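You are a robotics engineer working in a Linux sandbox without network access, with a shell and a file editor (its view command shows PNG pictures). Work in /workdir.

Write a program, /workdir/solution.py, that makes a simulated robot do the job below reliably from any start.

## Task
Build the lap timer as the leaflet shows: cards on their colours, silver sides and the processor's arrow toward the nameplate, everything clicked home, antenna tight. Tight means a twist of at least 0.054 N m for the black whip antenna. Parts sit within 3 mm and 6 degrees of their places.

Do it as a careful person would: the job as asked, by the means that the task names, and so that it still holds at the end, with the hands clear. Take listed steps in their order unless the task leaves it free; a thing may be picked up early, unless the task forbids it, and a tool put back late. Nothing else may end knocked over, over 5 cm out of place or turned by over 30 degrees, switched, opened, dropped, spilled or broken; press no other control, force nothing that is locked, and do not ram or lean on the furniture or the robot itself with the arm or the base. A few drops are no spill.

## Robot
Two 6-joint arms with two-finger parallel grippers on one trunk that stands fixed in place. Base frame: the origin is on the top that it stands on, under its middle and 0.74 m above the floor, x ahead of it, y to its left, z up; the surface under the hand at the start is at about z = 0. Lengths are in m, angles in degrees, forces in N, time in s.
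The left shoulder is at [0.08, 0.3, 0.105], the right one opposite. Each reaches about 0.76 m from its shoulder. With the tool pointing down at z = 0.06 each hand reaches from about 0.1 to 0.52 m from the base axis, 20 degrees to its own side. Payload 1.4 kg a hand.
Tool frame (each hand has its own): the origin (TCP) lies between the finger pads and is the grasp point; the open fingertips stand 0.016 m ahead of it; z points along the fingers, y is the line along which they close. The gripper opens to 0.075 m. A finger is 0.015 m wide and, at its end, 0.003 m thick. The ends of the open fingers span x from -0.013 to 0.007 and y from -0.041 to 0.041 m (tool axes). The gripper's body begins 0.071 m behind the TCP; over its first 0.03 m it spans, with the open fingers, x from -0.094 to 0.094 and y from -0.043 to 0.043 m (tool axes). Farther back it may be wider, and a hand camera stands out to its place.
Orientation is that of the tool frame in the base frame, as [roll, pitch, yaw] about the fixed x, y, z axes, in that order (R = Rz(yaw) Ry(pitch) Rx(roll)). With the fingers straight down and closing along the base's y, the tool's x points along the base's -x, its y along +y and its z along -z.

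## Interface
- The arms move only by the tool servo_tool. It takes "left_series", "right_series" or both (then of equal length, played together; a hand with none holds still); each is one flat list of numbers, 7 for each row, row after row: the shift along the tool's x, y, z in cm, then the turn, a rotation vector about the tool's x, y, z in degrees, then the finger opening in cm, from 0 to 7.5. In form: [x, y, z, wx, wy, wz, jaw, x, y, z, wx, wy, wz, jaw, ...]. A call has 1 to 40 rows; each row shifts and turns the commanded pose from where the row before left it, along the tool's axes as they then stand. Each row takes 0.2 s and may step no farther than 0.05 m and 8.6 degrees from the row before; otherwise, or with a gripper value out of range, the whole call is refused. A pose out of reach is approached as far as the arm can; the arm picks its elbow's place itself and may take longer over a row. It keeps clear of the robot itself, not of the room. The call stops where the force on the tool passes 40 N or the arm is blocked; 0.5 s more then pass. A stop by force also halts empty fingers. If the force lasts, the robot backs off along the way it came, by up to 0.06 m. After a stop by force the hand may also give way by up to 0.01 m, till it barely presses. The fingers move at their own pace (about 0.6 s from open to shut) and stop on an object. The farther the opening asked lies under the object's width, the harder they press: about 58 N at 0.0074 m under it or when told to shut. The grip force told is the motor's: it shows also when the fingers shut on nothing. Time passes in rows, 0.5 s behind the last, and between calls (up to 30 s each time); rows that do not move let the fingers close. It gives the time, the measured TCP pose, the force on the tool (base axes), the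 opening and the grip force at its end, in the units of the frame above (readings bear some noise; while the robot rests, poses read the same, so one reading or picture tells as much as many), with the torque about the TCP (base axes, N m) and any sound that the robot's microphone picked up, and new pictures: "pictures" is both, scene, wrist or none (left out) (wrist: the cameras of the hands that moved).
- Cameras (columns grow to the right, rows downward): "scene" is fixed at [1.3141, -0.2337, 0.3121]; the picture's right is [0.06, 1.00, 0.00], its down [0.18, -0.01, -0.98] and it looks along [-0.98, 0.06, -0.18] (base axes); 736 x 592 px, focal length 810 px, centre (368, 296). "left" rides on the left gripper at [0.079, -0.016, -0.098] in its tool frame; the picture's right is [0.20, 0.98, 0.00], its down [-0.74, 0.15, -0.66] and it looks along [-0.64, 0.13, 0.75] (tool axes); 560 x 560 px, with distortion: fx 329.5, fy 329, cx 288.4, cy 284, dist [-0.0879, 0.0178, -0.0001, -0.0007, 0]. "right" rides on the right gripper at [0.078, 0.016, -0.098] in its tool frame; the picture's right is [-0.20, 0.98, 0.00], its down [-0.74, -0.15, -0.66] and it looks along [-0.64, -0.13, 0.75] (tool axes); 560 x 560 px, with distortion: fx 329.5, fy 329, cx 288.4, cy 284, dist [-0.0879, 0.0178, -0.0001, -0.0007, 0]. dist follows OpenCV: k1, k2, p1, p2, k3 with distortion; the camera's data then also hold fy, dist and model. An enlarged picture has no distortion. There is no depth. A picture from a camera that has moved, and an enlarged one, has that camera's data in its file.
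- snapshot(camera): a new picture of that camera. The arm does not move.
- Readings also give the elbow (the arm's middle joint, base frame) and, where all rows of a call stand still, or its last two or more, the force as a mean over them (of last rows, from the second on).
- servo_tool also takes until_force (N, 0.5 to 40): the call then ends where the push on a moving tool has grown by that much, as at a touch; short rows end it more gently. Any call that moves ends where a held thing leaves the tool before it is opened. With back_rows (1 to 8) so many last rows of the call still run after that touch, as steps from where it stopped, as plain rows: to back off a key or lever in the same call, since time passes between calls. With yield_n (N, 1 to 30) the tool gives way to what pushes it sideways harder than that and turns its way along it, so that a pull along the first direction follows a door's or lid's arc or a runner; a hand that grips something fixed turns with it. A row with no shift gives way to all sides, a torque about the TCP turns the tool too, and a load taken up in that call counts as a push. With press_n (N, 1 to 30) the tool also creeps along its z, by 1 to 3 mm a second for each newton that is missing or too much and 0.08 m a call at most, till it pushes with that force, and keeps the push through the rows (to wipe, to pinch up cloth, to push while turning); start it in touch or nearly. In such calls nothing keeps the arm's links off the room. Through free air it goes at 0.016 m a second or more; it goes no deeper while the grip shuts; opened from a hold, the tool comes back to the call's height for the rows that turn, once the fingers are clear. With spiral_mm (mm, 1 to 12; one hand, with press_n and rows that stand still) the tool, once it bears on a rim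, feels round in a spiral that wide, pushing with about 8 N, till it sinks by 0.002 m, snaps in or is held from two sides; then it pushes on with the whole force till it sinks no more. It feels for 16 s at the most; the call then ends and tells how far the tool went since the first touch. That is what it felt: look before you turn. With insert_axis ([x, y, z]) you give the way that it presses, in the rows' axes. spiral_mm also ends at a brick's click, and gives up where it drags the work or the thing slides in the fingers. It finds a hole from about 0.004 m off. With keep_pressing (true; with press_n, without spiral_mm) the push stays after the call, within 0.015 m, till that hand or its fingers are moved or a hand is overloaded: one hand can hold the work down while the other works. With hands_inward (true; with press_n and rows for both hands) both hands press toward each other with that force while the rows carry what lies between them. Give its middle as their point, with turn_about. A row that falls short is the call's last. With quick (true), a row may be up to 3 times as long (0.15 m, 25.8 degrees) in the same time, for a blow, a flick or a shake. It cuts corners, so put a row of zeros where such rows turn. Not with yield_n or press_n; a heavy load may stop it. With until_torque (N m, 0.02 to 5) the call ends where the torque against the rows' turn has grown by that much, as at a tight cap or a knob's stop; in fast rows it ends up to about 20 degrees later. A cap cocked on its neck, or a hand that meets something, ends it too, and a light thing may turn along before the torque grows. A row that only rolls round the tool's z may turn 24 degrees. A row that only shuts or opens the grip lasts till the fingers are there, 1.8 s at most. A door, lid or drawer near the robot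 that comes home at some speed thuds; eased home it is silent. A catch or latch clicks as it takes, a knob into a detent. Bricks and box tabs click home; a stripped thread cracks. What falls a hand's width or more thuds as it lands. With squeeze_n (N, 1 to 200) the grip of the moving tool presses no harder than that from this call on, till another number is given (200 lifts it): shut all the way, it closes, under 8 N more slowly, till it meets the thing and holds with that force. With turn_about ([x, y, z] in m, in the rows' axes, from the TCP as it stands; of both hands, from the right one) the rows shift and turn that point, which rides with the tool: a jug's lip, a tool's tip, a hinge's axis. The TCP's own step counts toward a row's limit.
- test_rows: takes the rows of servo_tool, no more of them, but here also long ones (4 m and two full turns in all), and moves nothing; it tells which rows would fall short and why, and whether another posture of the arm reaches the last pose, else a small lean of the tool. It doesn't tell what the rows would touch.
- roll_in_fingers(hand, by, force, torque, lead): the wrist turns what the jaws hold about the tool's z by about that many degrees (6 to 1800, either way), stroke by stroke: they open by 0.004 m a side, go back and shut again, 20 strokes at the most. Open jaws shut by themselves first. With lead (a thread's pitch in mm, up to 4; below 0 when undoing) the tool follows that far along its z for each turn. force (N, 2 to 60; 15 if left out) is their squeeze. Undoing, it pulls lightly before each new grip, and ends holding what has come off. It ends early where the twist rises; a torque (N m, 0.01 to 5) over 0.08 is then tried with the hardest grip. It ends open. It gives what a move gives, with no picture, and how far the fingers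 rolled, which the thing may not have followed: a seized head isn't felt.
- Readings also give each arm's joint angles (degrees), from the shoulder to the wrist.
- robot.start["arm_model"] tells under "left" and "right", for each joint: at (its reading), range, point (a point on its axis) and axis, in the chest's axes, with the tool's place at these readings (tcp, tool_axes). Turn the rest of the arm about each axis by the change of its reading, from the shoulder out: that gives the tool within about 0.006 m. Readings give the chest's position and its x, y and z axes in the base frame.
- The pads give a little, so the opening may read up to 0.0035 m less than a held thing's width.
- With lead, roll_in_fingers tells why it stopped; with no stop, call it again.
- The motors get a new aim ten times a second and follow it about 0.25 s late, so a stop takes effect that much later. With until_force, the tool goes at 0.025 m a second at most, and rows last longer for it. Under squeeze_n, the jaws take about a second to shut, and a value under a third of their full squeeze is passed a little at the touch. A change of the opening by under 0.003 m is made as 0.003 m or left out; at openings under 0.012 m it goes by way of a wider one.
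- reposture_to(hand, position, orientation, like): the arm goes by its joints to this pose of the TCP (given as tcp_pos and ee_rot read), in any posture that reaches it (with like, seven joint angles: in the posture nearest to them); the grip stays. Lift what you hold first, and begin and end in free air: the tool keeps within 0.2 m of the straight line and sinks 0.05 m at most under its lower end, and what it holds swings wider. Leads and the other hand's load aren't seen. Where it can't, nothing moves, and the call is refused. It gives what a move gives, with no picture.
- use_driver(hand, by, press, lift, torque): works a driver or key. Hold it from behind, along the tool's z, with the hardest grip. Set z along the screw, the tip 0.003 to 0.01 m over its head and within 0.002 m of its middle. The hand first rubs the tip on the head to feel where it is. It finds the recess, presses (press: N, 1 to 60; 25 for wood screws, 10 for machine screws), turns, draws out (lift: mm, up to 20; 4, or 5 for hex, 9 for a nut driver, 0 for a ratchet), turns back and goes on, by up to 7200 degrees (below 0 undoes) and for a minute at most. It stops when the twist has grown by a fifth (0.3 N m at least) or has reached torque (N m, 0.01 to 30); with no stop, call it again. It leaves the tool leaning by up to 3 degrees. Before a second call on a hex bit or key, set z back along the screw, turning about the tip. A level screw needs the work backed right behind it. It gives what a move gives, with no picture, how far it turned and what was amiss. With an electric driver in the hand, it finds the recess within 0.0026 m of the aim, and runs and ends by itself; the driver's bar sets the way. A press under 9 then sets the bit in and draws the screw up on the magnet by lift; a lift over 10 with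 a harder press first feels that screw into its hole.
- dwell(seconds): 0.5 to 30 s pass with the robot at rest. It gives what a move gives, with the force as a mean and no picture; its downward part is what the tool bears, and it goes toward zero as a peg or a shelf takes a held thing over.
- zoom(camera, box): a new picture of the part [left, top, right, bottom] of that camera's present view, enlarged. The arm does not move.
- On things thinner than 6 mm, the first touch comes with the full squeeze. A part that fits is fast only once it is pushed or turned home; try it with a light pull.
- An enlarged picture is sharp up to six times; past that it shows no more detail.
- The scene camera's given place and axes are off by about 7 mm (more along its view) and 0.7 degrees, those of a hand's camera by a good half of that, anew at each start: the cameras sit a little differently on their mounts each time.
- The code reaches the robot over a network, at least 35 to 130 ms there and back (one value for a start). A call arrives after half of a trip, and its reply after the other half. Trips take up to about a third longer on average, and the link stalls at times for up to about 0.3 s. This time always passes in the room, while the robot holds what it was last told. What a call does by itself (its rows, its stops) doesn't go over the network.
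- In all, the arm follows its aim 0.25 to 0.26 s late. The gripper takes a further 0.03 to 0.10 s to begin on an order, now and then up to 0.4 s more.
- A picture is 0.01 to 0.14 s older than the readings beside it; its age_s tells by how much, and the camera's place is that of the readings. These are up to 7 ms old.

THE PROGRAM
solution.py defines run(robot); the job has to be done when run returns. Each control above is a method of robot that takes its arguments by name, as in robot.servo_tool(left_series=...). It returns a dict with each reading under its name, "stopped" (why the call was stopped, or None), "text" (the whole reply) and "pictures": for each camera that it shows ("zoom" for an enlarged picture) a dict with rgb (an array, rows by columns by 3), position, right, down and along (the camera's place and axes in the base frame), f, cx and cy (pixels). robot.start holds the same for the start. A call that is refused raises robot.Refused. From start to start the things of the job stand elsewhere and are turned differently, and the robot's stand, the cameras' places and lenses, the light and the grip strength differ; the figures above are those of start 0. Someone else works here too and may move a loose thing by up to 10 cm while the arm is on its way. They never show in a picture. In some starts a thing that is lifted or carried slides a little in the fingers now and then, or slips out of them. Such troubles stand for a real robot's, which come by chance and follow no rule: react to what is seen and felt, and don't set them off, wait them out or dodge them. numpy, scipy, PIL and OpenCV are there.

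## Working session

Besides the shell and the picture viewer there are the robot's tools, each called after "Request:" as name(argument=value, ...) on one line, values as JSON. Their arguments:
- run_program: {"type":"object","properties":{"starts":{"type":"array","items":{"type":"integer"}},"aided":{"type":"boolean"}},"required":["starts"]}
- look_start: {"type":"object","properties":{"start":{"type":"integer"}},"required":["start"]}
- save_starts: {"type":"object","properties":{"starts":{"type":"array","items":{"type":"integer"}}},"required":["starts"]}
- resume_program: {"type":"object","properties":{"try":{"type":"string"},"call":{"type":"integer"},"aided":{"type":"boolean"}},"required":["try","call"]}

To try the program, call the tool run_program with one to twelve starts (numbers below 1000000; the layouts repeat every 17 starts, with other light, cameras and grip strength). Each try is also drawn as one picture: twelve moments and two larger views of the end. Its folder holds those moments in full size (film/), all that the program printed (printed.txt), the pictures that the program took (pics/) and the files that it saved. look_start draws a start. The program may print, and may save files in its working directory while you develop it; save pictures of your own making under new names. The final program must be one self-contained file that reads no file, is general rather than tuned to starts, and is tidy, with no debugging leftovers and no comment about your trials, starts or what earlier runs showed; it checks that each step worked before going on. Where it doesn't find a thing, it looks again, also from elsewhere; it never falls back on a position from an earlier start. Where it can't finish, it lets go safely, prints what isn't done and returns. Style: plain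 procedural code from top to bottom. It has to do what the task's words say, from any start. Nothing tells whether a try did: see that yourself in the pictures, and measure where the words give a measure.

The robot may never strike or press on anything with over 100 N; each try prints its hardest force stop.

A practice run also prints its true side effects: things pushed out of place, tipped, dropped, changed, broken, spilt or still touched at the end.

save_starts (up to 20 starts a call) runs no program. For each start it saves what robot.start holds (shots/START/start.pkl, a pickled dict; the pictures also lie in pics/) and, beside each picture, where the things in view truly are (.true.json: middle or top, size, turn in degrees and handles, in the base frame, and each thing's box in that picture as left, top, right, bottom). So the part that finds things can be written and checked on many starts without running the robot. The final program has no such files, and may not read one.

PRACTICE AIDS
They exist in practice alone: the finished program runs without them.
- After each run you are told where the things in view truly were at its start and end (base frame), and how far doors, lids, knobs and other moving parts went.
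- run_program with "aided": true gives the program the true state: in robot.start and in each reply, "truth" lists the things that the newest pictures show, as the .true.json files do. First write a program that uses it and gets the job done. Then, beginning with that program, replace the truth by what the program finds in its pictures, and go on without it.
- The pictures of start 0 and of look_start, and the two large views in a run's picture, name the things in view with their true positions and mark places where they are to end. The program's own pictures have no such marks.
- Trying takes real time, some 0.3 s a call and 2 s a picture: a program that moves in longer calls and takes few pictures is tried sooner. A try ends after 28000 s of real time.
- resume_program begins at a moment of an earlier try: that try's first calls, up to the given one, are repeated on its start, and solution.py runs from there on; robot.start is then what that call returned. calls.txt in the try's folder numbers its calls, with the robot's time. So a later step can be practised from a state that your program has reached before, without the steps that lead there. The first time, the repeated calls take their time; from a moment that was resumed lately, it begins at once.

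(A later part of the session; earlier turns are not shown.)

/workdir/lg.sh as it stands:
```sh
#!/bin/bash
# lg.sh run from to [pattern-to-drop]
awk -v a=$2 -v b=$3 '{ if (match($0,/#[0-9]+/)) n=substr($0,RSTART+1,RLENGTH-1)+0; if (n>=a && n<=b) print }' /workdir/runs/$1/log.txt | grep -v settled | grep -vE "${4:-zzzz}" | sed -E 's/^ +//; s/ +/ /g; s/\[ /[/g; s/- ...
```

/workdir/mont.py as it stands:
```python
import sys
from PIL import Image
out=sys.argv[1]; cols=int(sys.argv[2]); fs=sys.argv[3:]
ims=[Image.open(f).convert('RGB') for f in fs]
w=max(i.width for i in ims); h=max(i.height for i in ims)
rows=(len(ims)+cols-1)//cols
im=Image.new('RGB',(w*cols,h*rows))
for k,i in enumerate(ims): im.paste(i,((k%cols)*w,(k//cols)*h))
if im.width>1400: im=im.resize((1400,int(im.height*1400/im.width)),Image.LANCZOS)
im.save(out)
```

View /workdir/pics/m.png

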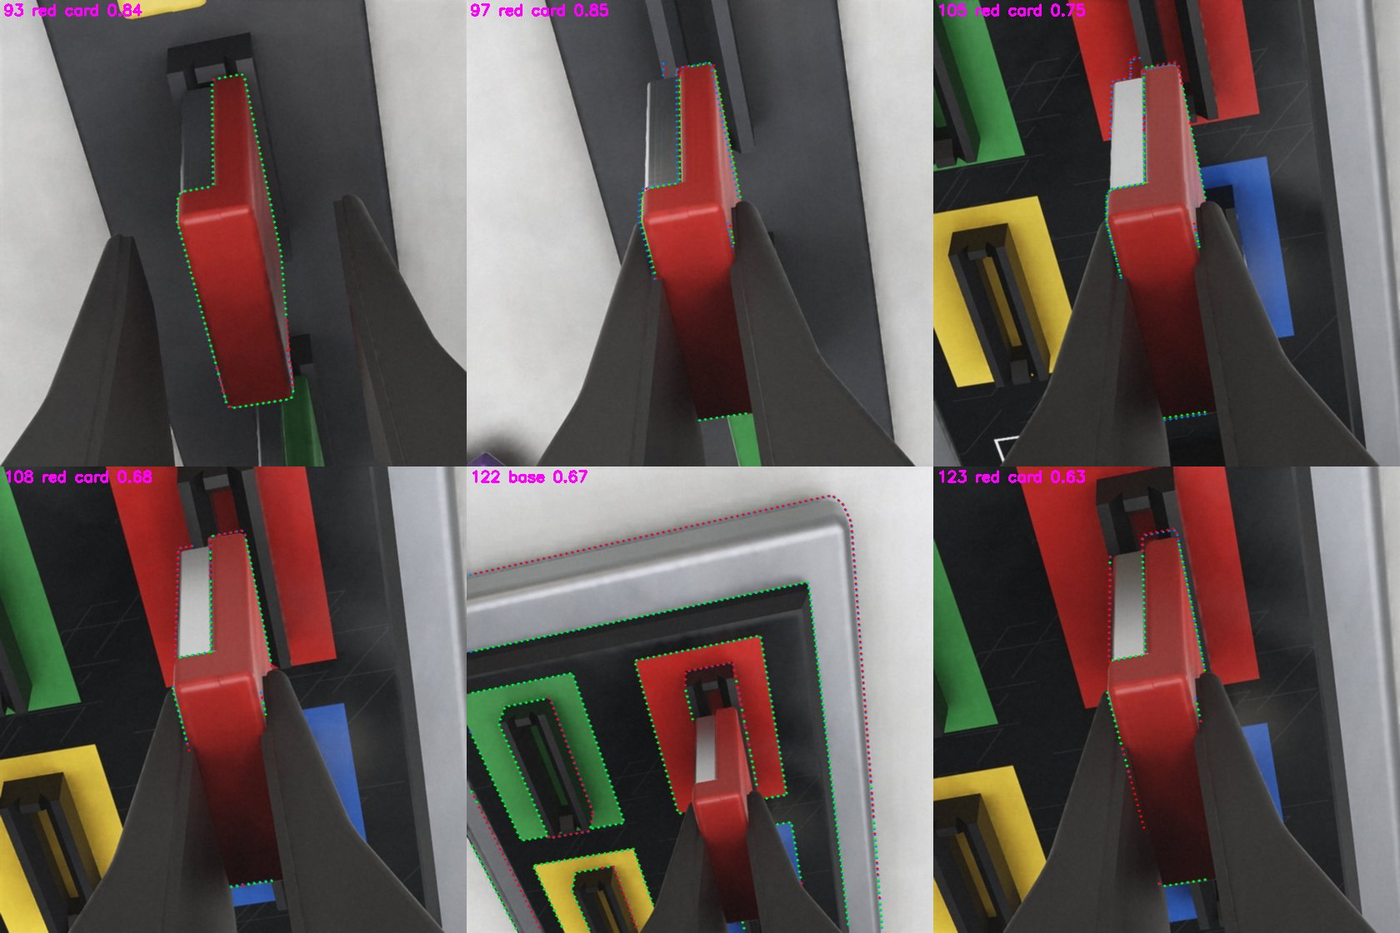

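```bash
cd /workdir; ./lg.sh 024_start0 331 516 "^ *>(travel|lift|let_go|plan)|card stand|parts stand" | awk '/press_n/||/look/||/>/&&!/->/||/PRINT/||/grasp/' | sed -E 's/ dr[0-9.]+//; s/inbase //; s/\[0 0 0 0 0 0\] j0//' | cut -c1-140 | awk '!/look base/ || !/OK/ || NR%3==0'
```

```text
#335 look processor d5 q 0.40 0.79 OK [4.9 0.1 -0.5 0.1 0.6 0.1] | err [2.7 5.3 0 ] yaw -0.7 tilt 0.2/0
#337 look processor d1 q 0.85 OK [-0.1 -0.3 -0.2 -0.1 0.1 0 ] | err [2.7 5.3 0.1] yaw -0.7 tilt 0.2/0
>close_in processor 
#339 look processor d1 q 0.86 OK [0.2 0 0.3 0.1 0 0 ] | err [2.7 5.3 0.1] yaw -0.7 tilt 0.2/0
#343 look processor d2 q 0.88 OK [0.5 0.1 -0.2 0.3 -0.1 -0.1] | est [77.4 105.3 35.7] true [73.5 100.4 36 ] yaw 162.7/163.0 tilt 0.7/1
grasp [-0.1 4.8 23.2] lean 8 z[-0.1 -1.3 -9.9] w30 -> base (26,0,24 h0 s0)
>put processor 
#349 look processor d2 q 0.85 OK [-0.1 -0.2 -0.3 -0.3 0 0 ] | est [23.2 1.3 90.8] true [24 2.8 91 ] yaw 0.1/0.0 tilt 0.6/1
#352 look processor d2 q 0.88 OK [0 0.1 0.1 0.1 0 0 ] | est [25.5 -1.5 70.4] true [25.5 0 71 ] yaw -0.0/0.0 tilt 0.1/0
#354 look base d1 q 0.80 0.80 OK [0.3 0.1 0 0 -0.1 0.1] | err [3 -1.6 -0.1] yaw -0.7 tilt 0.0/0
#355 look processor d2 q 0.80 OK [0 -0.2 -0.2 -0.1 0 0 ] | est [24.7 -0.3 49 ] true [24.7 0.7 50 ] yaw -0.1/0.0 tilt 0.2/0
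#358 look processor d2 q 0.85 OK [0.2 0.6 0.7 0.5 0.1 -0.1] | est [26.5 1 42.5] true [26.2 2.1 43 ] yaw -0.2/0.0 tilt 0.3/0
#361 look processor d2 q 0.86 OK [0 0.1 0.1 0.1 0.1 0 ] | est [26.4 0.1 41.9] true [26.2 0.7 42 ] yaw 0.1/1.0 tilt 0.4/1
>press_home ('processor',) @363
#364 t346 10r  {'press_n': 4} -> (363,-282,49 h134 s171) g29.1 F[1.9 -0.9 4.9] Mz0.00 sl36 
#365 t349 10r  {'press_n': 10} -> (363,-282,48 h134 s171) g29.1 F[2.8 -0.4 11.3] Mz-0.08 sl37 
#366 t351 10r  {'press_n': 16} -> (363,-282,48 h134 s171) g29.1 F[1.1 -0.5 16.7] Mz-0.03 sl37 
#367 t354 10r  {'press_n': 22} -> (363,-282,46 h134 s171) g29.1 F[1.3 0.9 21.7] Mz-0.04 sl37 snap 
#368 t356 8r  {'press_n': 1} -> (363,-283,48 h134 s171) g29.1 F[-2.1 -0.4 4.6] Mz-0.05 sl37 
#372 look base d5 q 0.78 0.78 OK [0.6 1.1 -0.3 -0.2 0.2 0 ] | err [2.9 -0.8 -0.1] yaw -0.8 tilt 0.0/0
#373 look processor d2 q 0.72 0.72 OK [0.2 0.4 0.3 0.6 0 0.3] | est [26.1 0.2 34.3] true [26.2 0.7 34 ] yaw 0.3/1.0 tilt 0.6/0
PRINT The processor is home.
>move_part ('cover', True) @373
grasp [-7.1 0 70.1] lean 45 z[7.1 0 -7.1] w13 -> table (472,-141,0 h-58 s0)
>grip cover 
#378 look cover d5 q 0.30 0.68 OK [6 0.6 9.6 1.1 -0.4 -0.2] | err [-1.1 -2.9 0.7] yaw 178.6 tilt 0.6/0
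#380 look cover d1 q 0.58 0.58 OK [0.6 -0.9 0 -0.1 0 0 ] | err [-1.1 -2.9 0.7] yaw 178.7 tilt 0.6/0
>close_in cover 
#382 look cover d1 q 0.71 0.70 OK [0.5 0.3 0.2 0.1 0 0.1] | err [-1 -2.9 0.8] yaw 178.7 tilt 0.6/0
#386 look cover d2 q 0.88 OK [0.6 0.4 0.6 0 -0.3 0 ] | est [326.6 -125.4 47.9] true [328.8 -130.8 45 ] yaw -49.5/131.0 tilt 1.2/1
grasp [-7 -0.1 70.5] lean 45 z[7 0 -7.1] w13 -> table (478,-151,0 h-47 s0)
>put cover 
#391 look cover d2 q 0.85 OK [0 0 0 0 0 0] | est [200.6 22.8 66 ] true [206.5 15.6 71 ] yaw -91.6/90.0 tilt 0.2/0
#398 look cover d5 q 0.77 0.77 OK [-0.4 1.6 -4.9 0.3 0.3 0.1] | err [-5.1 -2.2 0.2] yaw 177.7 tilt 0.1/0
>move_part ('cover', True) @398
grasp [0 -1.3 72.9] lean 8 z[0 1.3 -9.9] w55 -> base (-23,0,16 h180 s0)
>grip cover 
#403 look cover d5 q 0.80 OK [0.7 0.3 1.9 -0.2 -0.1 2.1] | err [-4.8 -2.2 0.1] yaw 179.7 tilt 0.1/0
#405 look cover d1 q 0.82 OK [0.6 -0.2 -0.2 0 0.1 -0.1] | err [-4.8 -2.2 0.1] yaw 179.6 tilt 0.1/0
>close_in cover 
#407 look cover d1 q 0.87 OK [-1.1 0.5 0 0 0 0.2] | err [-4.8 -2.1 0.1] yaw 179.7 tilt 0.1/0
#409 look cover d1 q 0.85 OK [-0.1 0 0.9 0.1 -0.1 0 ] | err [-4.9 -2.1 0 ] yaw 179.7 tilt 0.0/0
#411 look cover d1 q 0.85 OK [0.2 -0.2 -0.2 0 0.1 -0.1] | err [-4.8 -2.3 0.1] yaw 179.7 tilt 0.1/0
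#415 look cover d2 q 0.94 OK [-1.2 0 0.4 0.1 0.3 0 ] | est [201.4 23.2 69 ] true [208.6 16.3 69 ] yaw -89.5/90.0 tilt 0.6/1
grasp [-0.1 -1.2 71.7] lean 7 z[0 1.3 -9.9] w55 -> base (-23,0,16 h180 s0)
>put cover 
#420 look base d5 q 0.61 0.61 OK [-8.6 4.5 -3.2 0.3 0.9 0.2] | err [0 -1.5 -0.1] yaw -0.7 tilt 0.0/0
#421 look cover d2 q 0.68 0.68 OK [0.1 -0.1 -2.3 0.1 -0.2 -0.1] | est [-16.3 -5.1 106.7] true [-15.6 -5.7 106 ] yaw 179.5/0.0 tilt 0.7/0
#424 look cover d2 q 0.71 0.71 OK [0 -0.2 0 -0.2 -0.1 0.1] | est [-20.6 -0.2 87.1] true [-20.5 -0.7 86 ] yaw -179.7/0.0 tilt 0.2/0
#427 look cover d2 q 0.78 0.78 OK [-0.1 -0.5 0.2 -0.2 0 -0.3] | est [-22.7 0.8 66.3] true [-22.6 0 65 ] yaw 180.0/1.0 tilt 0.5/1
#429 look base d1 q 0.54 0.54 OK [0 1 -0.4 0.1 0 0.1] | err [-0.4 -1.5 -0.1] yaw -0.6 tilt 0.0/0
#430 look cover d2 q 0.77 0.77 OK [-0.1 0.4 0 0.3 -0.1 0.4] | est [-23.6 -0.6 60.8] true [-24 -1.4 59 ] yaw -179.9/0.0 tilt 0.3/0
#433 look cover d2 q 0.76 0.76 OK [0 0 0 0 0 0] | est [-23.5 -0.6 60.8] true [-24 -1.4 59 ] yaw -179.9/0.0 tilt 0.3/0
#436 look cover d2 q 0.77 0.77 OK [0.2 0.4 -0.4 -0.1 0 -0.2] | est [-23.9 0 60.6] true [-24 0 59] yaw 179.4/0.0 tilt 0.1/0
#438 look base d1 q 0.55 0.55 OK [0 -0.2 0.3 0 0 0 ] | err [-0.1 -1.6 -0.1] yaw -0.7 tilt 0.0/0
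#439 look cover d2 q 0.75 0.75 OK [0 0 -0.1 -0.1 0 0 ] | est [-23.7 -0.1 60.7] true [-23.3 -0.7 60 ] yaw 179.7/0.0 tilt 0.1/0
#442 look cover d2 q 0.78 0.78 OK [-0.1 -0.3 0.4 0 0 0.2] | est [-22 -0.4 61.8] true [-21.9 -0.7 60 ] yaw -179.9/0.0 tilt 0.2/0
>press_home ('cover',) @444
#445 t431 10r  {'press_n': 4} -> (331,-319,94 h134 s171) g55.3 F[3.6 -0.7 8.1] Mz0.05 sl27 
#446 t434 10r  {'press_n': 10} -> (331,-320,94 h134 s171) g55.3 F[3 0.2 10.9] Mz-0.02 sl27 
#447 t436 10r  {'press_n': 16} -> (331,-320,92 h134 s171) g55.3 F[3 0.7 15.2] Mz-0.07 sl28 snap 
#448 t438 8r  {'press_n': 1} -> (331,-320,92 h134 s171) g55.3 F[-1.4 1 5.6] Mz-0.05 sl28 
#452 look base d5 q 0.61 0.61 OK [0.1 0.3 0.3 -0.1 0.1 0 ] | err [-0.2 -1 -0.1] yaw -0.6 tilt 0.0/0
#453 look cover d2 q 0.70 0.71 OK [-0.2 -0.3 1.7 0.1 0 0.1] | est [-22.8 0.3 51.3] true [-22.6 0 51 ] yaw -179.9/1.0 tilt 0.1/0
PRINT The cover is home.
>move_part ('log stick', True) @453
grasp [0 0 49] lean 0 z[0 0 -10] w9 -> base (81,-26,18 h0 s0)
>grip log stick 
#458 look log stick d2 q 0.91 OK [0 0.2 0.1 0.5 0.5 0 ] | err [0.3 5.5 -0.5] yaw -1.2 tilt 0.7/0
#460 look log stick d1 q 0.91 OK [-0.5 0.2 0.4 0 -0.1 0 ] | err [0.1 5.6 -0.4] yaw -1.1 tilt 0.7/0
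>close_in log stick 
#462 look log stick d1 q 0.85 OK [0.2 -0.3 0.1 -0.1 -0.1 -0.1] | err [0.1 5.5 -0.4] yaw -1.2 tilt 0.5/0
#464 look log stick d1 q 0.83 OK [0 0 0 -0.1 -0.1 0 ] | err [0.1 5.5 -0.4] yaw -1.3 tilt 0.4/0
#468 look log stick d2 q 0.87 OK [-0.2 0.4 -0.4 -0.2 0 0 ] | est [142 257.3 55.2] true [140.7 251 55 ] yaw -39.6/-39.0 tilt 0.6/1
grasp [-0.4 -0.3 47.6] lean 0 z[0 0 -10] w9 -> base (81,-26,18 h0 s0)
>put log stick 
#472 look base d5 q 0.43 0.44 FAIL [0 0 0 0 0 0] | err [-0.2 -1 -0.1] yaw -0.6 tilt 0.0/0
#473 look base d15 q 0.43 0.43 FAIL [0 0 0 0 0 0] | err [-0.2 -1 -0.1] yaw -0.6 tilt 0.0/0
PRINT log stick: the base is not where it was
>back_off 
>search @474
>move_part ('log stick', True) @479
grasp [-0.4 -0.3 47.6] lean 0 z[0 0 -10] w9 -> base (81,-26,18 h0 s0)
>put log stick 
#484 look log stick d2 q 0.74 0.74 OK [-0.2 0.2 0.2 0 0.3 0.1] | est [81 -29.6 100.5] true [82 -29.7 101 ] yaw 0.3/1.0 tilt 0.3/0
#486 look base d1 q 0.42 0.42 FAIL [0 0 0 0 0 0] | err [2.5 -1.7 -0.1] yaw -0.4 tilt 0.0/0
#488 look log stick d2 q 0.84 OK [0 -0.1 -0.1 -0.2 0.2 0 ] | est [80.6 -27.1 73.5] true [81.3 -26.2 73 ] yaw -0.1/0.0 tilt 0.8/1
#490 look base d1 q 0.43 0.43 FAIL [0 0 0 0 0 0] | err [2.1 -1.2 -0.1] yaw -0.3 tilt 0.0/0
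#492 look log stick d2 q 0.86 OK [0 0 0.1 -0.1 0 -0.1] | est [81.7 -26.7 58.5] true [82.7 -26.2 58 ] yaw -0.1/0.0 tilt 0.3/0
#494 look base d1 q 0.46 0.46 OK [-0.5 0.1 0.4 0 -0.3 0.2] | err [2.1 -1.1 -0.1] yaw -0.3 tilt 0.0/0
#495 look log stick d2 q 0.84 OK [-0.1 0 0 0 0.1 -0.1] | est [81.7 -26 50.5] true [82 -25.5 50 ] yaw -0.3/0.0 tilt 0.3/1
#498 look log stick d2 q 0.83 OK [0 0 0 0 0 0] | est [81.9 -25.8 50.8] true [82.7 -24.7 51 ] yaw 0.1/1.0 tilt 0.2/1
#501 look log stick d2 q 0.84 OK [0 0 0 0 0 0] | est [82.2 -24.9 52.2] true [82.7 -24.7 52 ] yaw 0.1/1.0 tilt 0.2/1
#503 look base d1 q 0.48 0.48 OK [-0.7 -0.7 0.1 0 0 0 ] | err [2.2 -1.9 -0.1] yaw -0.5 tilt 0.0/0
#504 look log stick d2 q 0.86 OK [0 0 0.1 0 -0.2 0 ] | est [80.8 -26.2 51.8] true [81.3 -24.7 52 ] yaw -0.1/1.0 tilt 0.3/1
>press_home ('log stick',) @506
#507 t490 10r  {'press_n': 4} -> (421,-265,70 h-136 s176) g8.0 F[3.2 0.5 5.8] Mz0.02 sl21 
#508 t493 10r  {'press_n': 10} -> (421,-265,68 h-136 s176) g8.0 F[2.6 0.5 8.9] Mz0.01 sl22 
#509 t496 10r  {'press_n': 16} -> (420,-265,63 h-136 s176) g8.0 F[1.8 0.9 16.2] Mz0.02 sl24 snap 
#510 t498 8r  {'press_n': 1} -> (420,-265,64 h-136 s176) g8.0 F[0.6 -0.5 7.9] Mz0.01 sl23 
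#515 look log stick d2 q 0.84 OK [-0.3 0.2 -0.5 -0.5 -0.7 0.1] | est [80.6 -25.7 40 ] true [81.3 -24.7 40 ] yaw 0.1/1.0 tilt 0.9/2
PRINT The log stick is home.
>move_part ('antenna', True) @515
grasp [0 0 66] lean 0 z[0 0 -10] w10 -> base (81,24,20 h0 s0)
>grip antenna 
```

```bash
cd /workdir; grep -nE "until_torque" runs/024_start0/log.txt | sed -E 's/ +/ /g' | cut -c1-230; grep -nE "^>|PRINT" runs/024_start0/log.txt | tail -12; ./lg.sh 024_start0 560 600 "look base" | cut -c1-150
```

```text
929: #579 t562 24r [ -2.8 0.5 -4.2 0.4 -0.6 192. ] j0 {'until_torque': 0.1} -> (388,-229,88 h95 s177) g9.0 F[ 5.4 -0.1 1.9] Mz0.05 sl22 
947: #591 t581 24r [ -2.7 0.5 -3.7 0.4 -0.5 192. ] j0 {'until_torque': 0.1} -> (388,-229,89 h96 s177) g9.1 F[ 1.3 0. -0.6] Mz0.05 sl21 
959: #599 t598 24r [ -3. 0.4 -3.9 0.4 -0.5 192. ] j0 {'until_torque': 0.1} -> (388,-228,89 h96 s177) g8.8 F[ 3. -0.9 0.5] Mz0.06 sl22 
974: #609 t618 24r [ -2.9 0.4 -3.9 0.4 -0.5 192. ] j0 {'until_torque': 0.1} -> (389,-229,90 h95 s177) g8.7 F[ 2.5 -0.5 0.5] Mz0.04 sl21 
986: #617 t636 24r [ -3.1 0.3 -3.8 0.3 -0.5 192. ] j0 {'until_torque': 0.1} -> (389,-228,89 h96 s178) g9.1 F[ 3.2 -0.4 1.3] Mz0.05 sl21 
1001: #627 t655 24r [ -2.9 0.3 -3.6 0.3 -0.5 192. ] j0 {'until_torque': 0.1} -> (389,-227,88 h95 s178) g8.9 F[-2.1 -2.1 -3.1] Mz0.08 sl21 
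1019: #639 t675 24r [ -3.3 0.3 -3.9 0.3 -0.5 192. ] j0 {'until_torque': 0.1} -> (389,-227,89 h96 s178) g8.6 F[ 0.2 -2.4 0.5] Mz0.02 sl21 
1031: #647 t691 24r [ -3.2 0.3 -3.9 0.3 -0.5 192. ] j0 {'until_torque': 0.1} -> (389,-226,87 h-178 s177) g8.9 F[-0.8 0.2 -0.2] Mz-0.04 sl19 stopped in row 14 (right hand): the torque grew by the amount asked; the commanded pose is
1052: #661 t702 24r [ -3.4 0.2 -4. 0.3 -0.5 192. ] j0 {'until_torque': 0.1} -> (386,-223,86 h-74 s177) g8.7 F[2.3 2.5 0.4] Mz-0.13 sl21 stopped in row 2 (right hand): the torque grew by the amount asked; the commanded pose is now 
1076: #676 t715 24r [ -3.4 0.3 -3.6 0.3 -0.5 192. ] j0 {'until_torque': 0.1} -> (387,-227,85 h-80 s178) g8.6 F[2.1 1.9 1.3] Mz-0.07 sl21 stopped in row 3 (right hand): the torque grew by the amount asked; the commanded pose is now
1088: #684 t720 24r [ -3.5 0.3 -3.9 0.3 -0.5 192. ] j0 {'until_torque': 0.1} -> (388,-226,86 h-80 s177) g8.6 F[1.2 1.6 2.2] Mz-0.10 sl20 stopped in row 3 (right hand): the torque grew by the amount asked; the commanded pose is now
1121: #705 t736 24r [ -3.5 0.3 -3.9 0.4 -0.5 192. ] j0 {'until_torque': 0.1} -> (388,-224,86 h-80 s177) g8.5 F[1.8 0.8 2.2] Mz-0.08 sl21 stopped in row 3 (right hand): the torque grew by the amount asked; the commanded pose is now
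1133: #713 t742 24r [ -3.6 0.2 -3.8 0.3 -0.5 192. ] j0 {'until_torque': 0.1} -> (388,-224,86 h-80 s177) g8.5 F[3.5 2.5 2.1] Mz-0.08 sl21 stopped in row 3 (right hand): the torque grew by the amount asked; the commanded pose is now
1157: #728 t755 24r [ -3.6 0.2 -3.6 0.3 -0.5 192. ] j0 {'until_torque': 0.1} -> (389,-225,85 h-80 s177) g8.6 F[1.1 2.3 1.1] Mz-0.11 sl21 stopped in row 3 (right hand): the torque grew by the amount asked; the commanded pose is now
1175: #740 t763 24r [ -3.7 0.2 -3.7 0.3 -0.5 192. ] j0 {'until_torque': 0.1} -> (389,-225,87 h-78 s177) g8.5 F[2.4 1.8 1.2] Mz-0.15 sl20 stopped in row 3 (right hand): the torque grew by the amount asked; the commanded pose is now
1205: #759 t778 24r [ -3.6 0.3 -3.9 0.4 -0.5 192. ] j0 {'until_torque': 0.1} -> (389,-223,85 h-81 s177) g8.6 F[2.1 1.6 0.8] Mz-0.15 sl21 stopped in row 3 (right hand): the torque grew by the amount asked; the commanded pose is now
1226: #773 t787 24r [ -3.6 0.3 -3.6 0.4 -0.5 192. ] j0 {'until_torque': 0.1} -> (389,-224,86 h-78 s177) g8.6 F[2.2 1.8 1.5] Mz-0.07 sl21 stopped in row 3 (right hand): the torque grew by the amount asked; the commanded pose is now
1250: #788 t799 24r [ -3.5 0.4 -4. 0.4 -0.5 192. ] j0 {'until_torque': 0.1} -> (389,-224,85 h-80 s177) g8.6 F[2.4 1.4 1.7] Mz-0.07 sl21 stopped in row 3 (right hand): the torque grew by the amount asked; the commanded pose is now 
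1265: #798 t806 24r [ -3.7 0.3 -4.1 0.3 -0.6 192. ] j0 {'until_torque': 0.1} -> (390,-225,86 h-81 s177) g8.6 F[0.6 1.5 2.1] Mz-0.11 sl21 stopped in row 3 (right hand): the torque grew by the amount asked; the commanded pose is now
1289: #813 t819 24r [ -3.7 0.3 -3.9 0.3 -0.5 192. ] j0 {'until_torque': 0.1} -> (389,-224,85 h-78 s177) g8.6 F[2.3 1.3 2.1] Mz-0.17 sl21 stopped in row 3 (right hand): the torque grew by the amount asked; the commanded pose is now
1304: #823 t826 24r [ -3.6 0.4 -3.8 0.3 -0.5 192. ] j0 {'until_torque': 0.1} -> (390,-225,86 h-82 s177) g8.5 F[1.2 2. 0.4] Mz-0.07 sl21 stopped in row 3 (right hand): the torque grew by the amount asked; the commanded pose is now 
1328: #838 t838 24r [ -3.8 0.4 -3.8 0.3 -0.5 192. ] j0 {'until_torque': 0.1} -> (390,-224,84 h-79 s177) g8.6 F[ 0.9 1.8 -0.1] Mz-0.16 sl21 stopped in row 3 (right hand): the torque grew by the amount asked; the commanded pose is n
1340: #846 t844 24r [ -3.7 0.4 -3.8 0.3 -0.5 192. ] j0 {'until_torque': 0.1} -> (390,-224,85 h-81 s177) g8.6 F[1.7 1.7 1.5] Mz-0.12 sl21 stopped in row 3 (right hand): the torque grew by the amount asked; the commanded pose is now
1364: #861 t857 24r [ -4. 0.4 -4. 0.4 -0.6 192. ] j0 {'until_torque': 0.1} -> (390,-225,85 h-79 s177) g8.6 F[3.8 2.6 1.1] Mz-0.12 sl21 stopped in row 3 (right hand): the torque grew by the amount asked; the commanded pose is now t
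1376: #869 t863 24r [ -3.9 0.4 -3.8 0.3 -0.5 192. ] j0 {'until_torque': 0.1} -> (390,-224,86 h-82 s177) g8.5 F[4.6 2. 2.3] Mz-0.12 sl21 stopped in row 3 (right hand): the torque grew by the amount asked; the commanded pose is now 
1400: #884 t875 24r [ -4. 0.4 -3.8 0.3 -0.5 192. ] j0 {'until_torque': 0.1} -> (390,-224,85 h-79 s177) g8.6 F[1.2 1.8 0.8] Mz-0.13 sl21 stopped in row 3 (right hand): the torque grew by the amount asked; the commanded pose is now 
1412: #892 t881 24r [ -3.9 0.4 -3.7 0.3 -0.5 192. ] j0 {'until_torque': 0.1} -> (390,-224,86 h-80 s177) g8.6 F[1.7 1.1 1. ] Mz-0.10 sl21 stopped in row 3 (right hand): the torque grew by the amount asked; the commanded pose is now
1442: #911 t895 24r [ -4. 0.5 -3.8 0.3 -0.5 192. ] j0 {'until_torque': 0.1} -> (390,-224,85 h-79 s177) g8.7 F[0.3 1.6 2.2] Mz-0.09 sl20 stopped in row 3 (right hand): the torque grew by the amount asked; the commanded pose is now 
1454: #919 t901 24r [ -4. 0.5 -3.8 0.3 -0.5 192. ] j0 {'until_torque': 0.1} -> (390,-224,86 h-80 s177) g8.6 F[1. 0.6 0.5] Mz-0.14 sl21 stopped in row 3 (right hand): the torque grew by the amount asked; the commanded pose is now t
1481: #936 t915 24r [ -3.9 0.5 -3.8 0.4 -0.5 192. ] j0 {'until_torque': 0.1} -> (390,-224,84 h-79 s177) g8.7 F[2.1 1.5 0.7] Mz-0.13 sl21 stopped in row 3 (right hand): the torque grew by the amount asked; the commanded pose is now
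1496: #946 t922 24r [ -4. 0.5 -3.8 0.4 -0.5 192. ] j0 {'until_torque': 0.1} -> (390,-224,87 h-79 s177) g8.6 F[2.5 1.7 1.5] Mz-0.11 sl21 stopped in row 3 (right hand): the torque grew by the amount asked; the commanded pose is now 
1520: #961 t934 24r [ -3.9 0.5 -3.8 0.3 -0.5 192. ] j0 {'until_torque': 0.1} -> (390,-224,84 h-79 s177) g8.6 F[1.4 1.3 1.2] Mz-0.16 sl21 stopped in row 3 (right hand): the torque grew by the amount asked; the commanded pose is now
1532: #969 t941 24r [ -3.8 0.6 -3.9 0.3 -0.5 192. ] j0 {'until_torque': 0.1} -> (390,-225,86 h-81 s177) g8.6 F[1.1 1.5 0.7] Mz-0.09 sl21 stopped in row 3 (right hand): the torque grew by the amount asked; the commanded pose is now
1565: #990 t956 24r [ -3.9 0.6 -3.8 0.3 -0.5 192. ] j0 {'until_torque': 0.1} -> (390,-224,86 h-80 s177) g8.6 F[-0.3 -0.2 1.5] Mz-0.10 sl21 stopped in row 3 (right hand): the torque grew by the amount asked; the commanded pose is n
1577: #998 t962 24r [ -3.9 0.6 -3.8 0.3 -0.5 192. ] j0 {'until_torque': 0.1} -> (390,-224,86 h-79 s177) g8.6 F[1.3 1.7 1.8] Mz-0.12 sl20 stopped in row 3 (right hand): the torque grew by the amount asked; the commanded pose is now
1601: #1013 t975 24r [ -4. 0.6 -3.8 0.4 -0.5 192. ] j0 {'until_torque': 0.1} -> (391,-226,86 h-81 s177) g8.6 F[1. 1.5 0.7] Mz-0.10 sl21 stopped in row 3 (right hand): the torque grew by the amount asked; the commanded pose is now 
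1616: #1023 t982 24r [ -4.1 0.6 -3.9 0.3 -0.5 192. ] j0 {'until_torque': 0.1} -> (390,-224,87 h-79 s177) g8.5 F[2.1 2.9 1.3] Mz-0.11 sl21 stopped in row 3 (right hand): the torque grew by the amount asked; the commanded pose is no
1640: #1038 t994 24r [ -3.8 0.6 -3.9 0.3 -0.5 192. ] j0 {'until_torque': 0.1} -> (391,-224,86 h-82 s177) g8.5 F[3.9 3.7 2.5] Mz-0.07 sl21 stopped in row 3 (right hand): the torque grew by the amount asked; the commanded pose is no
1655: #1048 t1001 24r [ -4. 0.6 -3.8 0.3 -0.5 192. ] j0 {'until_torque': 0.1} -> (391,-225,87 h-80 s177) g8.5 F[3.8 2.3 2.7] Mz-0.12 sl21 stopped in row 3 (right hand): the torque grew by the amount asked; the commanded pose is no
1312:>screw_home  @828
1348:>screw_home  @851
1384:>screw_home  @874
1420:>screw_home  @897
1462:>screw_home  @924
1504:>screw_home  @951
1540:>screw_home  @974
1585:>screw_home  @1003
1624:>screw_home  @1028
1663:PRINT The antenna is home.
1664:>withdraw  
1669:PRINT The lap timer is built.
#560 look antenna d2 dr0.15 q 0.75 0.75 OK [0 0 0.4 0 -0.3 0 ] | inbase est [82 24.7 81.5] true [83.4 25.5 80 ] yaw 0.2/90.0 tilt 0.3/1
#561 t537 3r [1.1 -0.7 8 0.1 0.2 0.2] j0 -> (387,-226,86 h-136 s178) g9.1 F[1.6 0 1.7] Mz-0.01 sl18 
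#562 t538 1r [-0.1 -0.8 -3 0.1 -0.2 -0.2] j0 -> (386,-226,86 h-136 s178) g9.1 F[-6.6 -1.7 -1.5] Mz0.00 sl18 
>let_go 
#563 t539 1r [0 0 0 0 0 0] j23 -> (387,-227,86 h-136 s178) g23.1 F[-1.8 0.5 0.6] Mz0.01 sl18 
#564 t540 3r [-0.9 0.2 -18 0 0 0 ] j23 -> (388,-226,103 h-136 s178) g23.1 F[-4.5 -1.6 -2.3] Mz-0.01 sl14 
#565 t541 2r [-1 0.4 -24 0 0 0 ] j23 -> (387,-226,127 h-136 s178) g23.1 F[-3.7 -2.4 -1.9] Mz-0.01 sl9 
#567 look antenna d2 dr0.15 q 0.86 OK [0 0.8 0.4 -0.3 -1.3 -0.4] | inbase est [79.4 24.2 76.7] true [80.6 24 75 ] yaw -0.2/90.0 tilt 1.3/0
>screw_home @567
>travel (390,-232,136 h-72 s180) 
#568 t543 3r [4.4 5.2 -71.3 6.3 -11.4 -0.4] j40 -> (375,-230,198 h-135 s166) g40.1 F[1.9 1 2.7] Mz-0.05 sl9 
#569 t546 10r [1.3 -2 -8.1 -0.2 -1 -62.7] j40 -> (372,-231,204 h-73 s166) g40.1 F[1 0.2 1.4] Mz-0.03 sl10 
#570 t547 3r [2.5 -1.3 69.9 -12.7 0.3 0.1] j40 -> (384,-226,138 h-72 s177) g40.1 F[-5 -1.8 -3.5] Mz0.05 sl11 
#571 t548 1r [1.2 -0.3 2.2 -0.7 0.1 0.6] j40 -> (385,-228,135 h-73 s178) g40.1 F[-3.2 -1.3 -0.9] Mz-0.02 sl10 
#573 look antenna d2 dr0.15 q 0.88 OK [0 -0.4 0.5 0.9 0.6 0 ] | inbase est [80 23.2 76.9] true [80.6 24 75 ] yaw -0.2/90.0 tilt 0.9/0
>close_in antenna 
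#574 t550 7r [3.7 0.6 48.4 0.5 -0.8 0.4] j40 -> (386,-229,88 h-73 s177) g40.1 F[0.5 -0.3 1.3] Mz-0.03 sl21 
#575 look antenna d1 dr0.36 q 0.81 OK [0.2 0.6 -0.4 0.3 -0.2 0 ] | inbase est [79.9 23.1 76.9] true [80.6 24 75 ] yaw -0.2/90.0 tilt 1.2/0
#576 t552 1r [0 0 1.7 -0.1 -0.5 -0.1] j40 -> (386,-229,86 h-73 s177) g40.1 F[0.4 0.4 1.5] Mz-0.02 sl21 
#577 look antenna d1 dr0.23 q 0.87 OK [0.1 0 -0.2 0.2 -0.2 0 ] | inbase est [79.8 22.9 76.8] true [80.6 24 75 ] yaw -0.2/90.0 tilt 1.4/0
#578 t553 1r [0 0 0 0 0 0] j0 -> (386,-229,85 h-73 s176) g9.1 F[0.8 1.4 1.7] Mz-0.05 sl22 
#579 t562 24r [-2.8 0.5 -4.2 0.4 -0.6 192 ] j0 {'until_torque': 0.1} -> (388,-229,88 h95 s177) g9.0 F[5.4 -0.1 1.9] Mz0.05 sl22 
#580 t563 1r [0 0 0 0 0 0] j40 -> (388,-229,87 h95 s177) g40.0 F[0.7 0.1 0.1] Mz0.00 sl22 
#581 t568 24r [4.2 -0.6 1.2 -0.5 0.4 -191.9] j40 -> (386,-228,87 h-74 s177) g40.0 F[5 2.7 1.2] Mz-0.06 sl21 
#583 look antenna d2 dr0.15 q 0.84 OK [-0.3 -0.3 0.1 0.3 -0.2 0.1] | inbase est [79.4 22.4 76.9] true [80.6 24 75 ] yaw -0.1/-99.0 tilt 1.7/0
>close_in antenna 
#584 t570 1r [-1.3 -0.1 0.6 0.2 0.3 -0.9] j40 -> (384,-227,87 h-73 s177) g40.0 F[-2.9 -1.4 -1.2] Mz0.02 sl21 
#585 look antenna d1 dr0.17 q 0.83 OK [-0.2 0.2 0 0.1 -0.1 0 ] | inbase est [79.2 22.4 76.9] true [80.6 24 75 ] yaw -0.1/-99.0 tilt 1.9/0
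#586 t571 1r [0.4 -0.7 0 0.1 0.2 0 ] j40 -> (384,-227,86 h-73 s177) g40.0 F[0 0.1 0 ] Mz0.00 sl21 
#587 look antenna d1 dr0.15 q 0.83 OK [0 0.1 -0.1 0.1 0 -0.1] | inbase est [79.2 22.4 76.9] true [80.6 24 75 ] yaw -0.2/-99.0 tilt 1.9/0
#588 t572 1r [0.4 -0.7 0 0.1 0.1 0 ] j40 -> (385,-228,86 h-73 s177) g40.0 F[-1.9 -0.2 -0.9] Mz-0.02 sl21 
#589 look antenna d1 dr0.15 q 0.82 OK [-0.4 -0.5 0 0.1 0 0 ] | inbase est [79 22 76.9] true [80.6 24 75 ] yaw -0.2/-99.0 tilt 2.0/0
#590 t573 1r [0 0 0 0 0 0] j0 -> (385,-228,87 h-73 s177) g9.1 F[-0.4 0.3 -0.7] Mz-0.02 sl22 
#591 t581 24r [-2.7 0.5 -3.7 0.4 -0.5 192 ] j0 {'until_torque': 0.1} -> (388,-229,89 h96 s177) g9.1 F[1.3 0 -0.6] Mz0.05 sl21 
#592 t582 1r [0 0 0 0 0 0] j40 -> (388,-227,90 h96 s177) g40.1 F[1.3 -0.9 0.3] Mz0.03 sl22 
#593 t587 24r [3.3 -1.2 3 -0.3 0.8 -191.4] j40 -> (387,-227,87 h-73 s177) g40.1 F[4.6 1.5 1.9] Mz-0.06 sl22 
#595 look antenna d2 dr0.15 q 0.83 OK [0.3 0 -0.2 -0.3 0 0.1] | inbase est [79.2 22.3 76.8] true [81.3 24.7 74 ] yaw -0.1/69.0 tilt 1.8/0
>close_in antenna 
#596 t589 1r [-1 0.8 1 -0.3 0.1 -0.5] j40 -> (386,-227,86 h-73 s177) g40.1 F[2.2 -0.1 1 ] Mz-0.06 sl22 
#597 look antenna d1 dr0.17 q 0.85 OK [-0.1 0.5 -0.4 0 0 0 ] | inbase est [79.2 22.5 76.7] true [81.3 24.7 74 ] yaw -0.1/69.0 tilt 1.8/0
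#598 t590 1r [0 0 0 0 0 0] j0 -> (385,-226,86 h-73 s177) g8.9 F[0.5 -0.2 -0.6] Mz-0.01 sl21 
#599 t598 24r [-3 0.4 -3.9 0.4 -0.5 192 ] j0 {'until_torque': 0.1} -> (388,-228,89 h96 s177) g8.8 F[3 -0.9 0.5] Mz0.06 sl22 
#600 t599 1r [0 0 0 0 0 0] j40 -> (388,-228,89 h96 s177) g39.8 F[1.3 -0.1 1.4] Mz0.02 sl22 
```

```bash
cd /workdir/runs/024_start0; grep -o "crack\|thud\|snap\|click[a-z]*" log.txt | sort | uniq -c; grep "look antenna" log.txt | awk 'NR%14==0' | sed -E 's/ +/ /g; s/.*(#[0-9]+).*inbase/\1/' ; python3 /workdir/mont.py /workdir/pics/m.png 3 v0429* v0452* v0472* v0494* v0582* v0589*
```

```text
      1 clicked
      7 snap
#557 est [81.4 24.3 80.6] true [82. 25.5 80. ] yaw -0.1/90.0 tilt 0.6/0
#607 est [78.4 21.5 76.6] true [80.6 24. 74. ] yaw -0.0/-124.0 tilt 2.6/0
#655 est [79.1 22.8 74.9] true [81.3 23.3 72. ] yaw 0.1/90.0 tilt 1.6/0
#701 est [79.1 22.9 75.1] true [80.9 23.3 72. ] yaw 0.3/94.0 tilt 1.8/0
#751 est [79.2 22.2 75.1] true [80.6 23.3 72. ] yaw 0.8/95.0 tilt 1.9/0
#794 est [79.5 22.6 74.8] true [81.5 24.8 72. ] yaw 1.7/95.0 tilt 1.7/0
#844 est [78.9 22.4 74.6] true [80.9 24.1 72. ] yaw 2.3/96.0 tilt 1.9/0
#901 est [79.2 22.5 74.7] true [80.9 24.1 72. ] yaw 3.2/93.0 tilt 1.8/0
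#944 est [79.6 22.8 74.7] true [80.9 24.1 72. ] yaw 3.4/94.0 tilt 1.5/0
#994 est [79.5 22.9 74.6] true [80.9 24.1 72. ] yaw 4.0/94.0 tilt 1.6/0
#1044 est [78.9 22.5 74.4] true [81.2 24.8 72. ] yaw 4.2/95.0 tilt 1.7/0
```

View /workdir/pics/m.png

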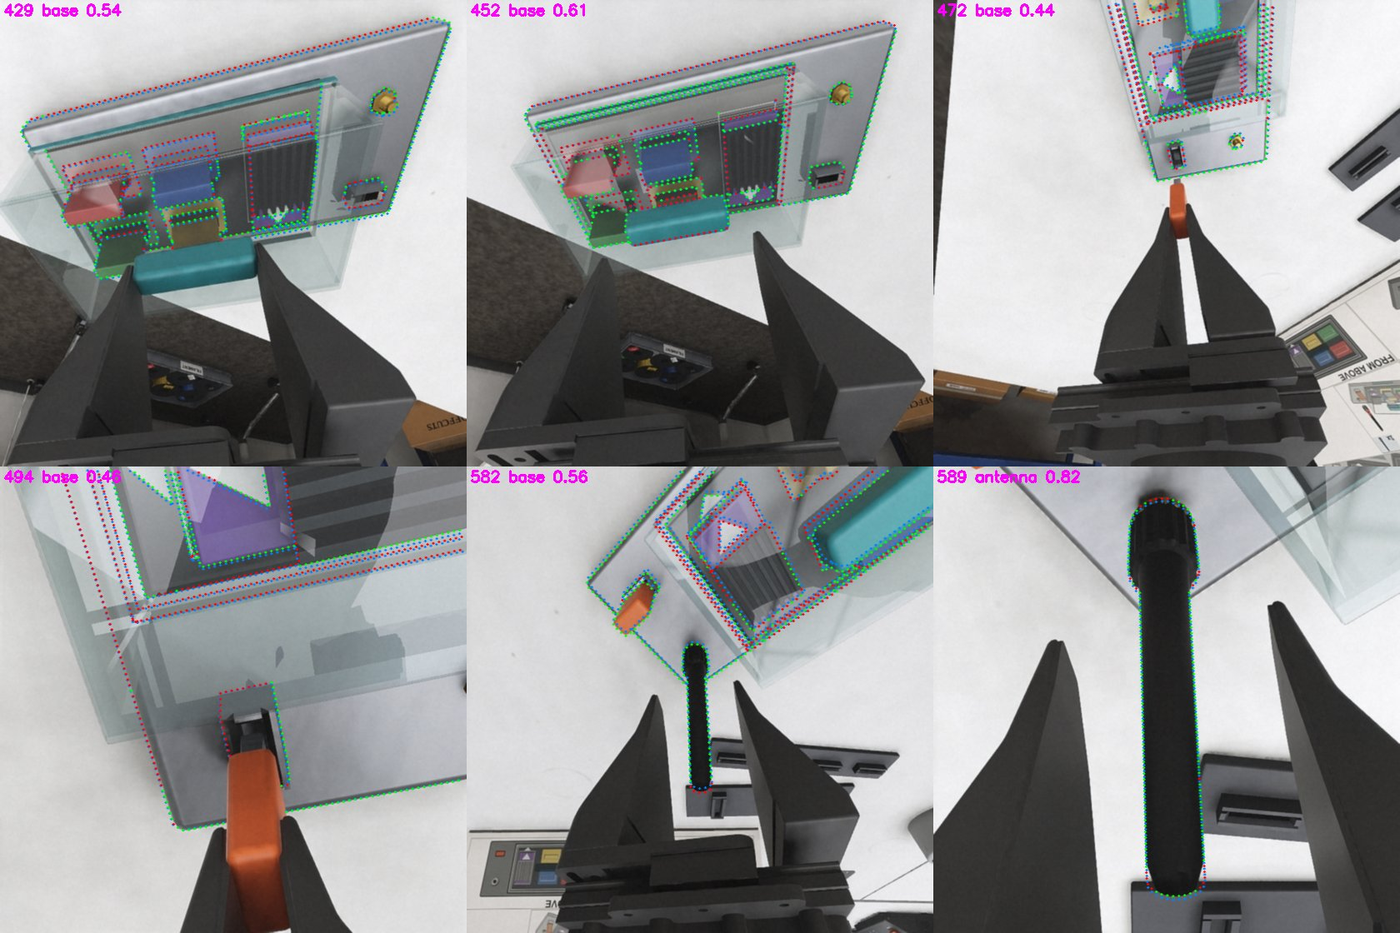

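```bash
cd /workdir/runs/024_start0; ls pics | wc -l; ls pics | sed -n '1,12p;400,404p'; du -sh . pics; df -h /workdir | tail -1; grep -n "look antenna" log.txt | head -12 | sed -E 's/ +/ /g' | cut -c1-170
```

```text
894
000_left.json
000_left.png
000_right.json
000_right.png
000_scene.json
000_scene.png
002_zoom.json
002_zoom.png
005_zoom.json
005_zoom.png
006_zoom.json
006_zoom.png
384_zoom.png
386_zoom.json
386_zoom.png
388_zoom.json
388_zoom.png
215M	.
/dev/vda        252G  2.3G   79G   3% /
835: #520 look antenna d2 dr0.15 q 0.82 OK [ 0.3 0. -0.1 -0.1 -0.6 0.3] | err [-0.1 7.1 -0. ] yaw -90.6 tilt 0.6/0
837: #522 look antenna d1 dr0.26 q 0.80 0.80 OK [ 0.4 0.2 -0.5 0. -0.1 0.2] | err [-0.1 7.2 -0.1] yaw -90.5 tilt 0.6/0
841: #524 look antenna d1 dr0.24 q 0.78 0.78 OK [ 0.2 0.2 -0.4 0.1 0.3 -0. ] | err [ 0.3 7.2 -0.1] yaw -90.5 tilt 0.4/0
843: #526 look antenna d1 dr0.17 q 0.78 0.78 OK [ 0.3 -0.3 -0.3 0.1 0.2 -0. ] | err [ 0.6 7. -0.2] yaw -90.6 tilt 0.2/0
846: #528 look antenna d1 dr0.18 q 0.77 0.78 OK [-0. -0.2 -0.3 -0. 0.1 0.2] | err [ 0.8 6.9 -0.2] yaw -90.4 tilt 0.1/0
849: #530 look antenna d1 dr0.16 q 0.78 0.78 OK [ 0.5 -0.5 0. -0.1 0.2 -0. ] | err [ 1.2 6.7 -0.2] yaw -90.4 tilt 0.2/0
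854: #534 look antenna d2 dr0.28 q 0.48 0.48 OK [ 0.1 0.4 -0.3 -0. 0. -0. ] | inbase est [ 93.5 298.2 86.3] true [ 91.2 290.6 87. ] yaw -38.8/51.0 tilt 0.7/1
865: #539 look antenna d2 dr0.15 q 0.74 0.73 OK [ 0.1 0.1 -0.1 -0.4 -0.1 -0. ] | inbase est [ 79.5 22.6 128.9] true [ 78.5 23.3 131. ] yaw 0.1/90.0 tilt 0.4/0
870: #542 look antenna d2 dr0.15 q 0.81 OK [-0.3 -0.2 0.3 -0.1 -0.1 0. ] | inbase est [ 79. 23.2 110. ] true [ 79.2 24. 111. ] yaw 0.2/90.0 tilt 0.4/0
875: #545 look antenna d2 dr0.15 q 0.77 0.77 OK [ 0. -0. 0.3 -0.1 -0.3 -0. ] | inbase est [82. 22.9 88. ] true [82. 24. 88.] yaw -0.0/90.0 tilt 0.2/0
880: #548 look antenna d2 dr0.15 q 0.77 0.77 OK [-0.2 0.1 0.3 0. -0.1 -0. ] | inbase est [80. 24.2 80.2] true [79.9 24.7 80. ] yaw -0.1/90.0 tilt 0.3/1
885: #551 look antenna d2 dr0.15 q 0.76 0.76 OK [-0.3 0.1 0.3 0. -0.1 -0. ] | inbase est [79.7 24.3 80.5] true [79.9 24.7 80. ] yaw -0.1/90.0 tilt 0.3/1
```

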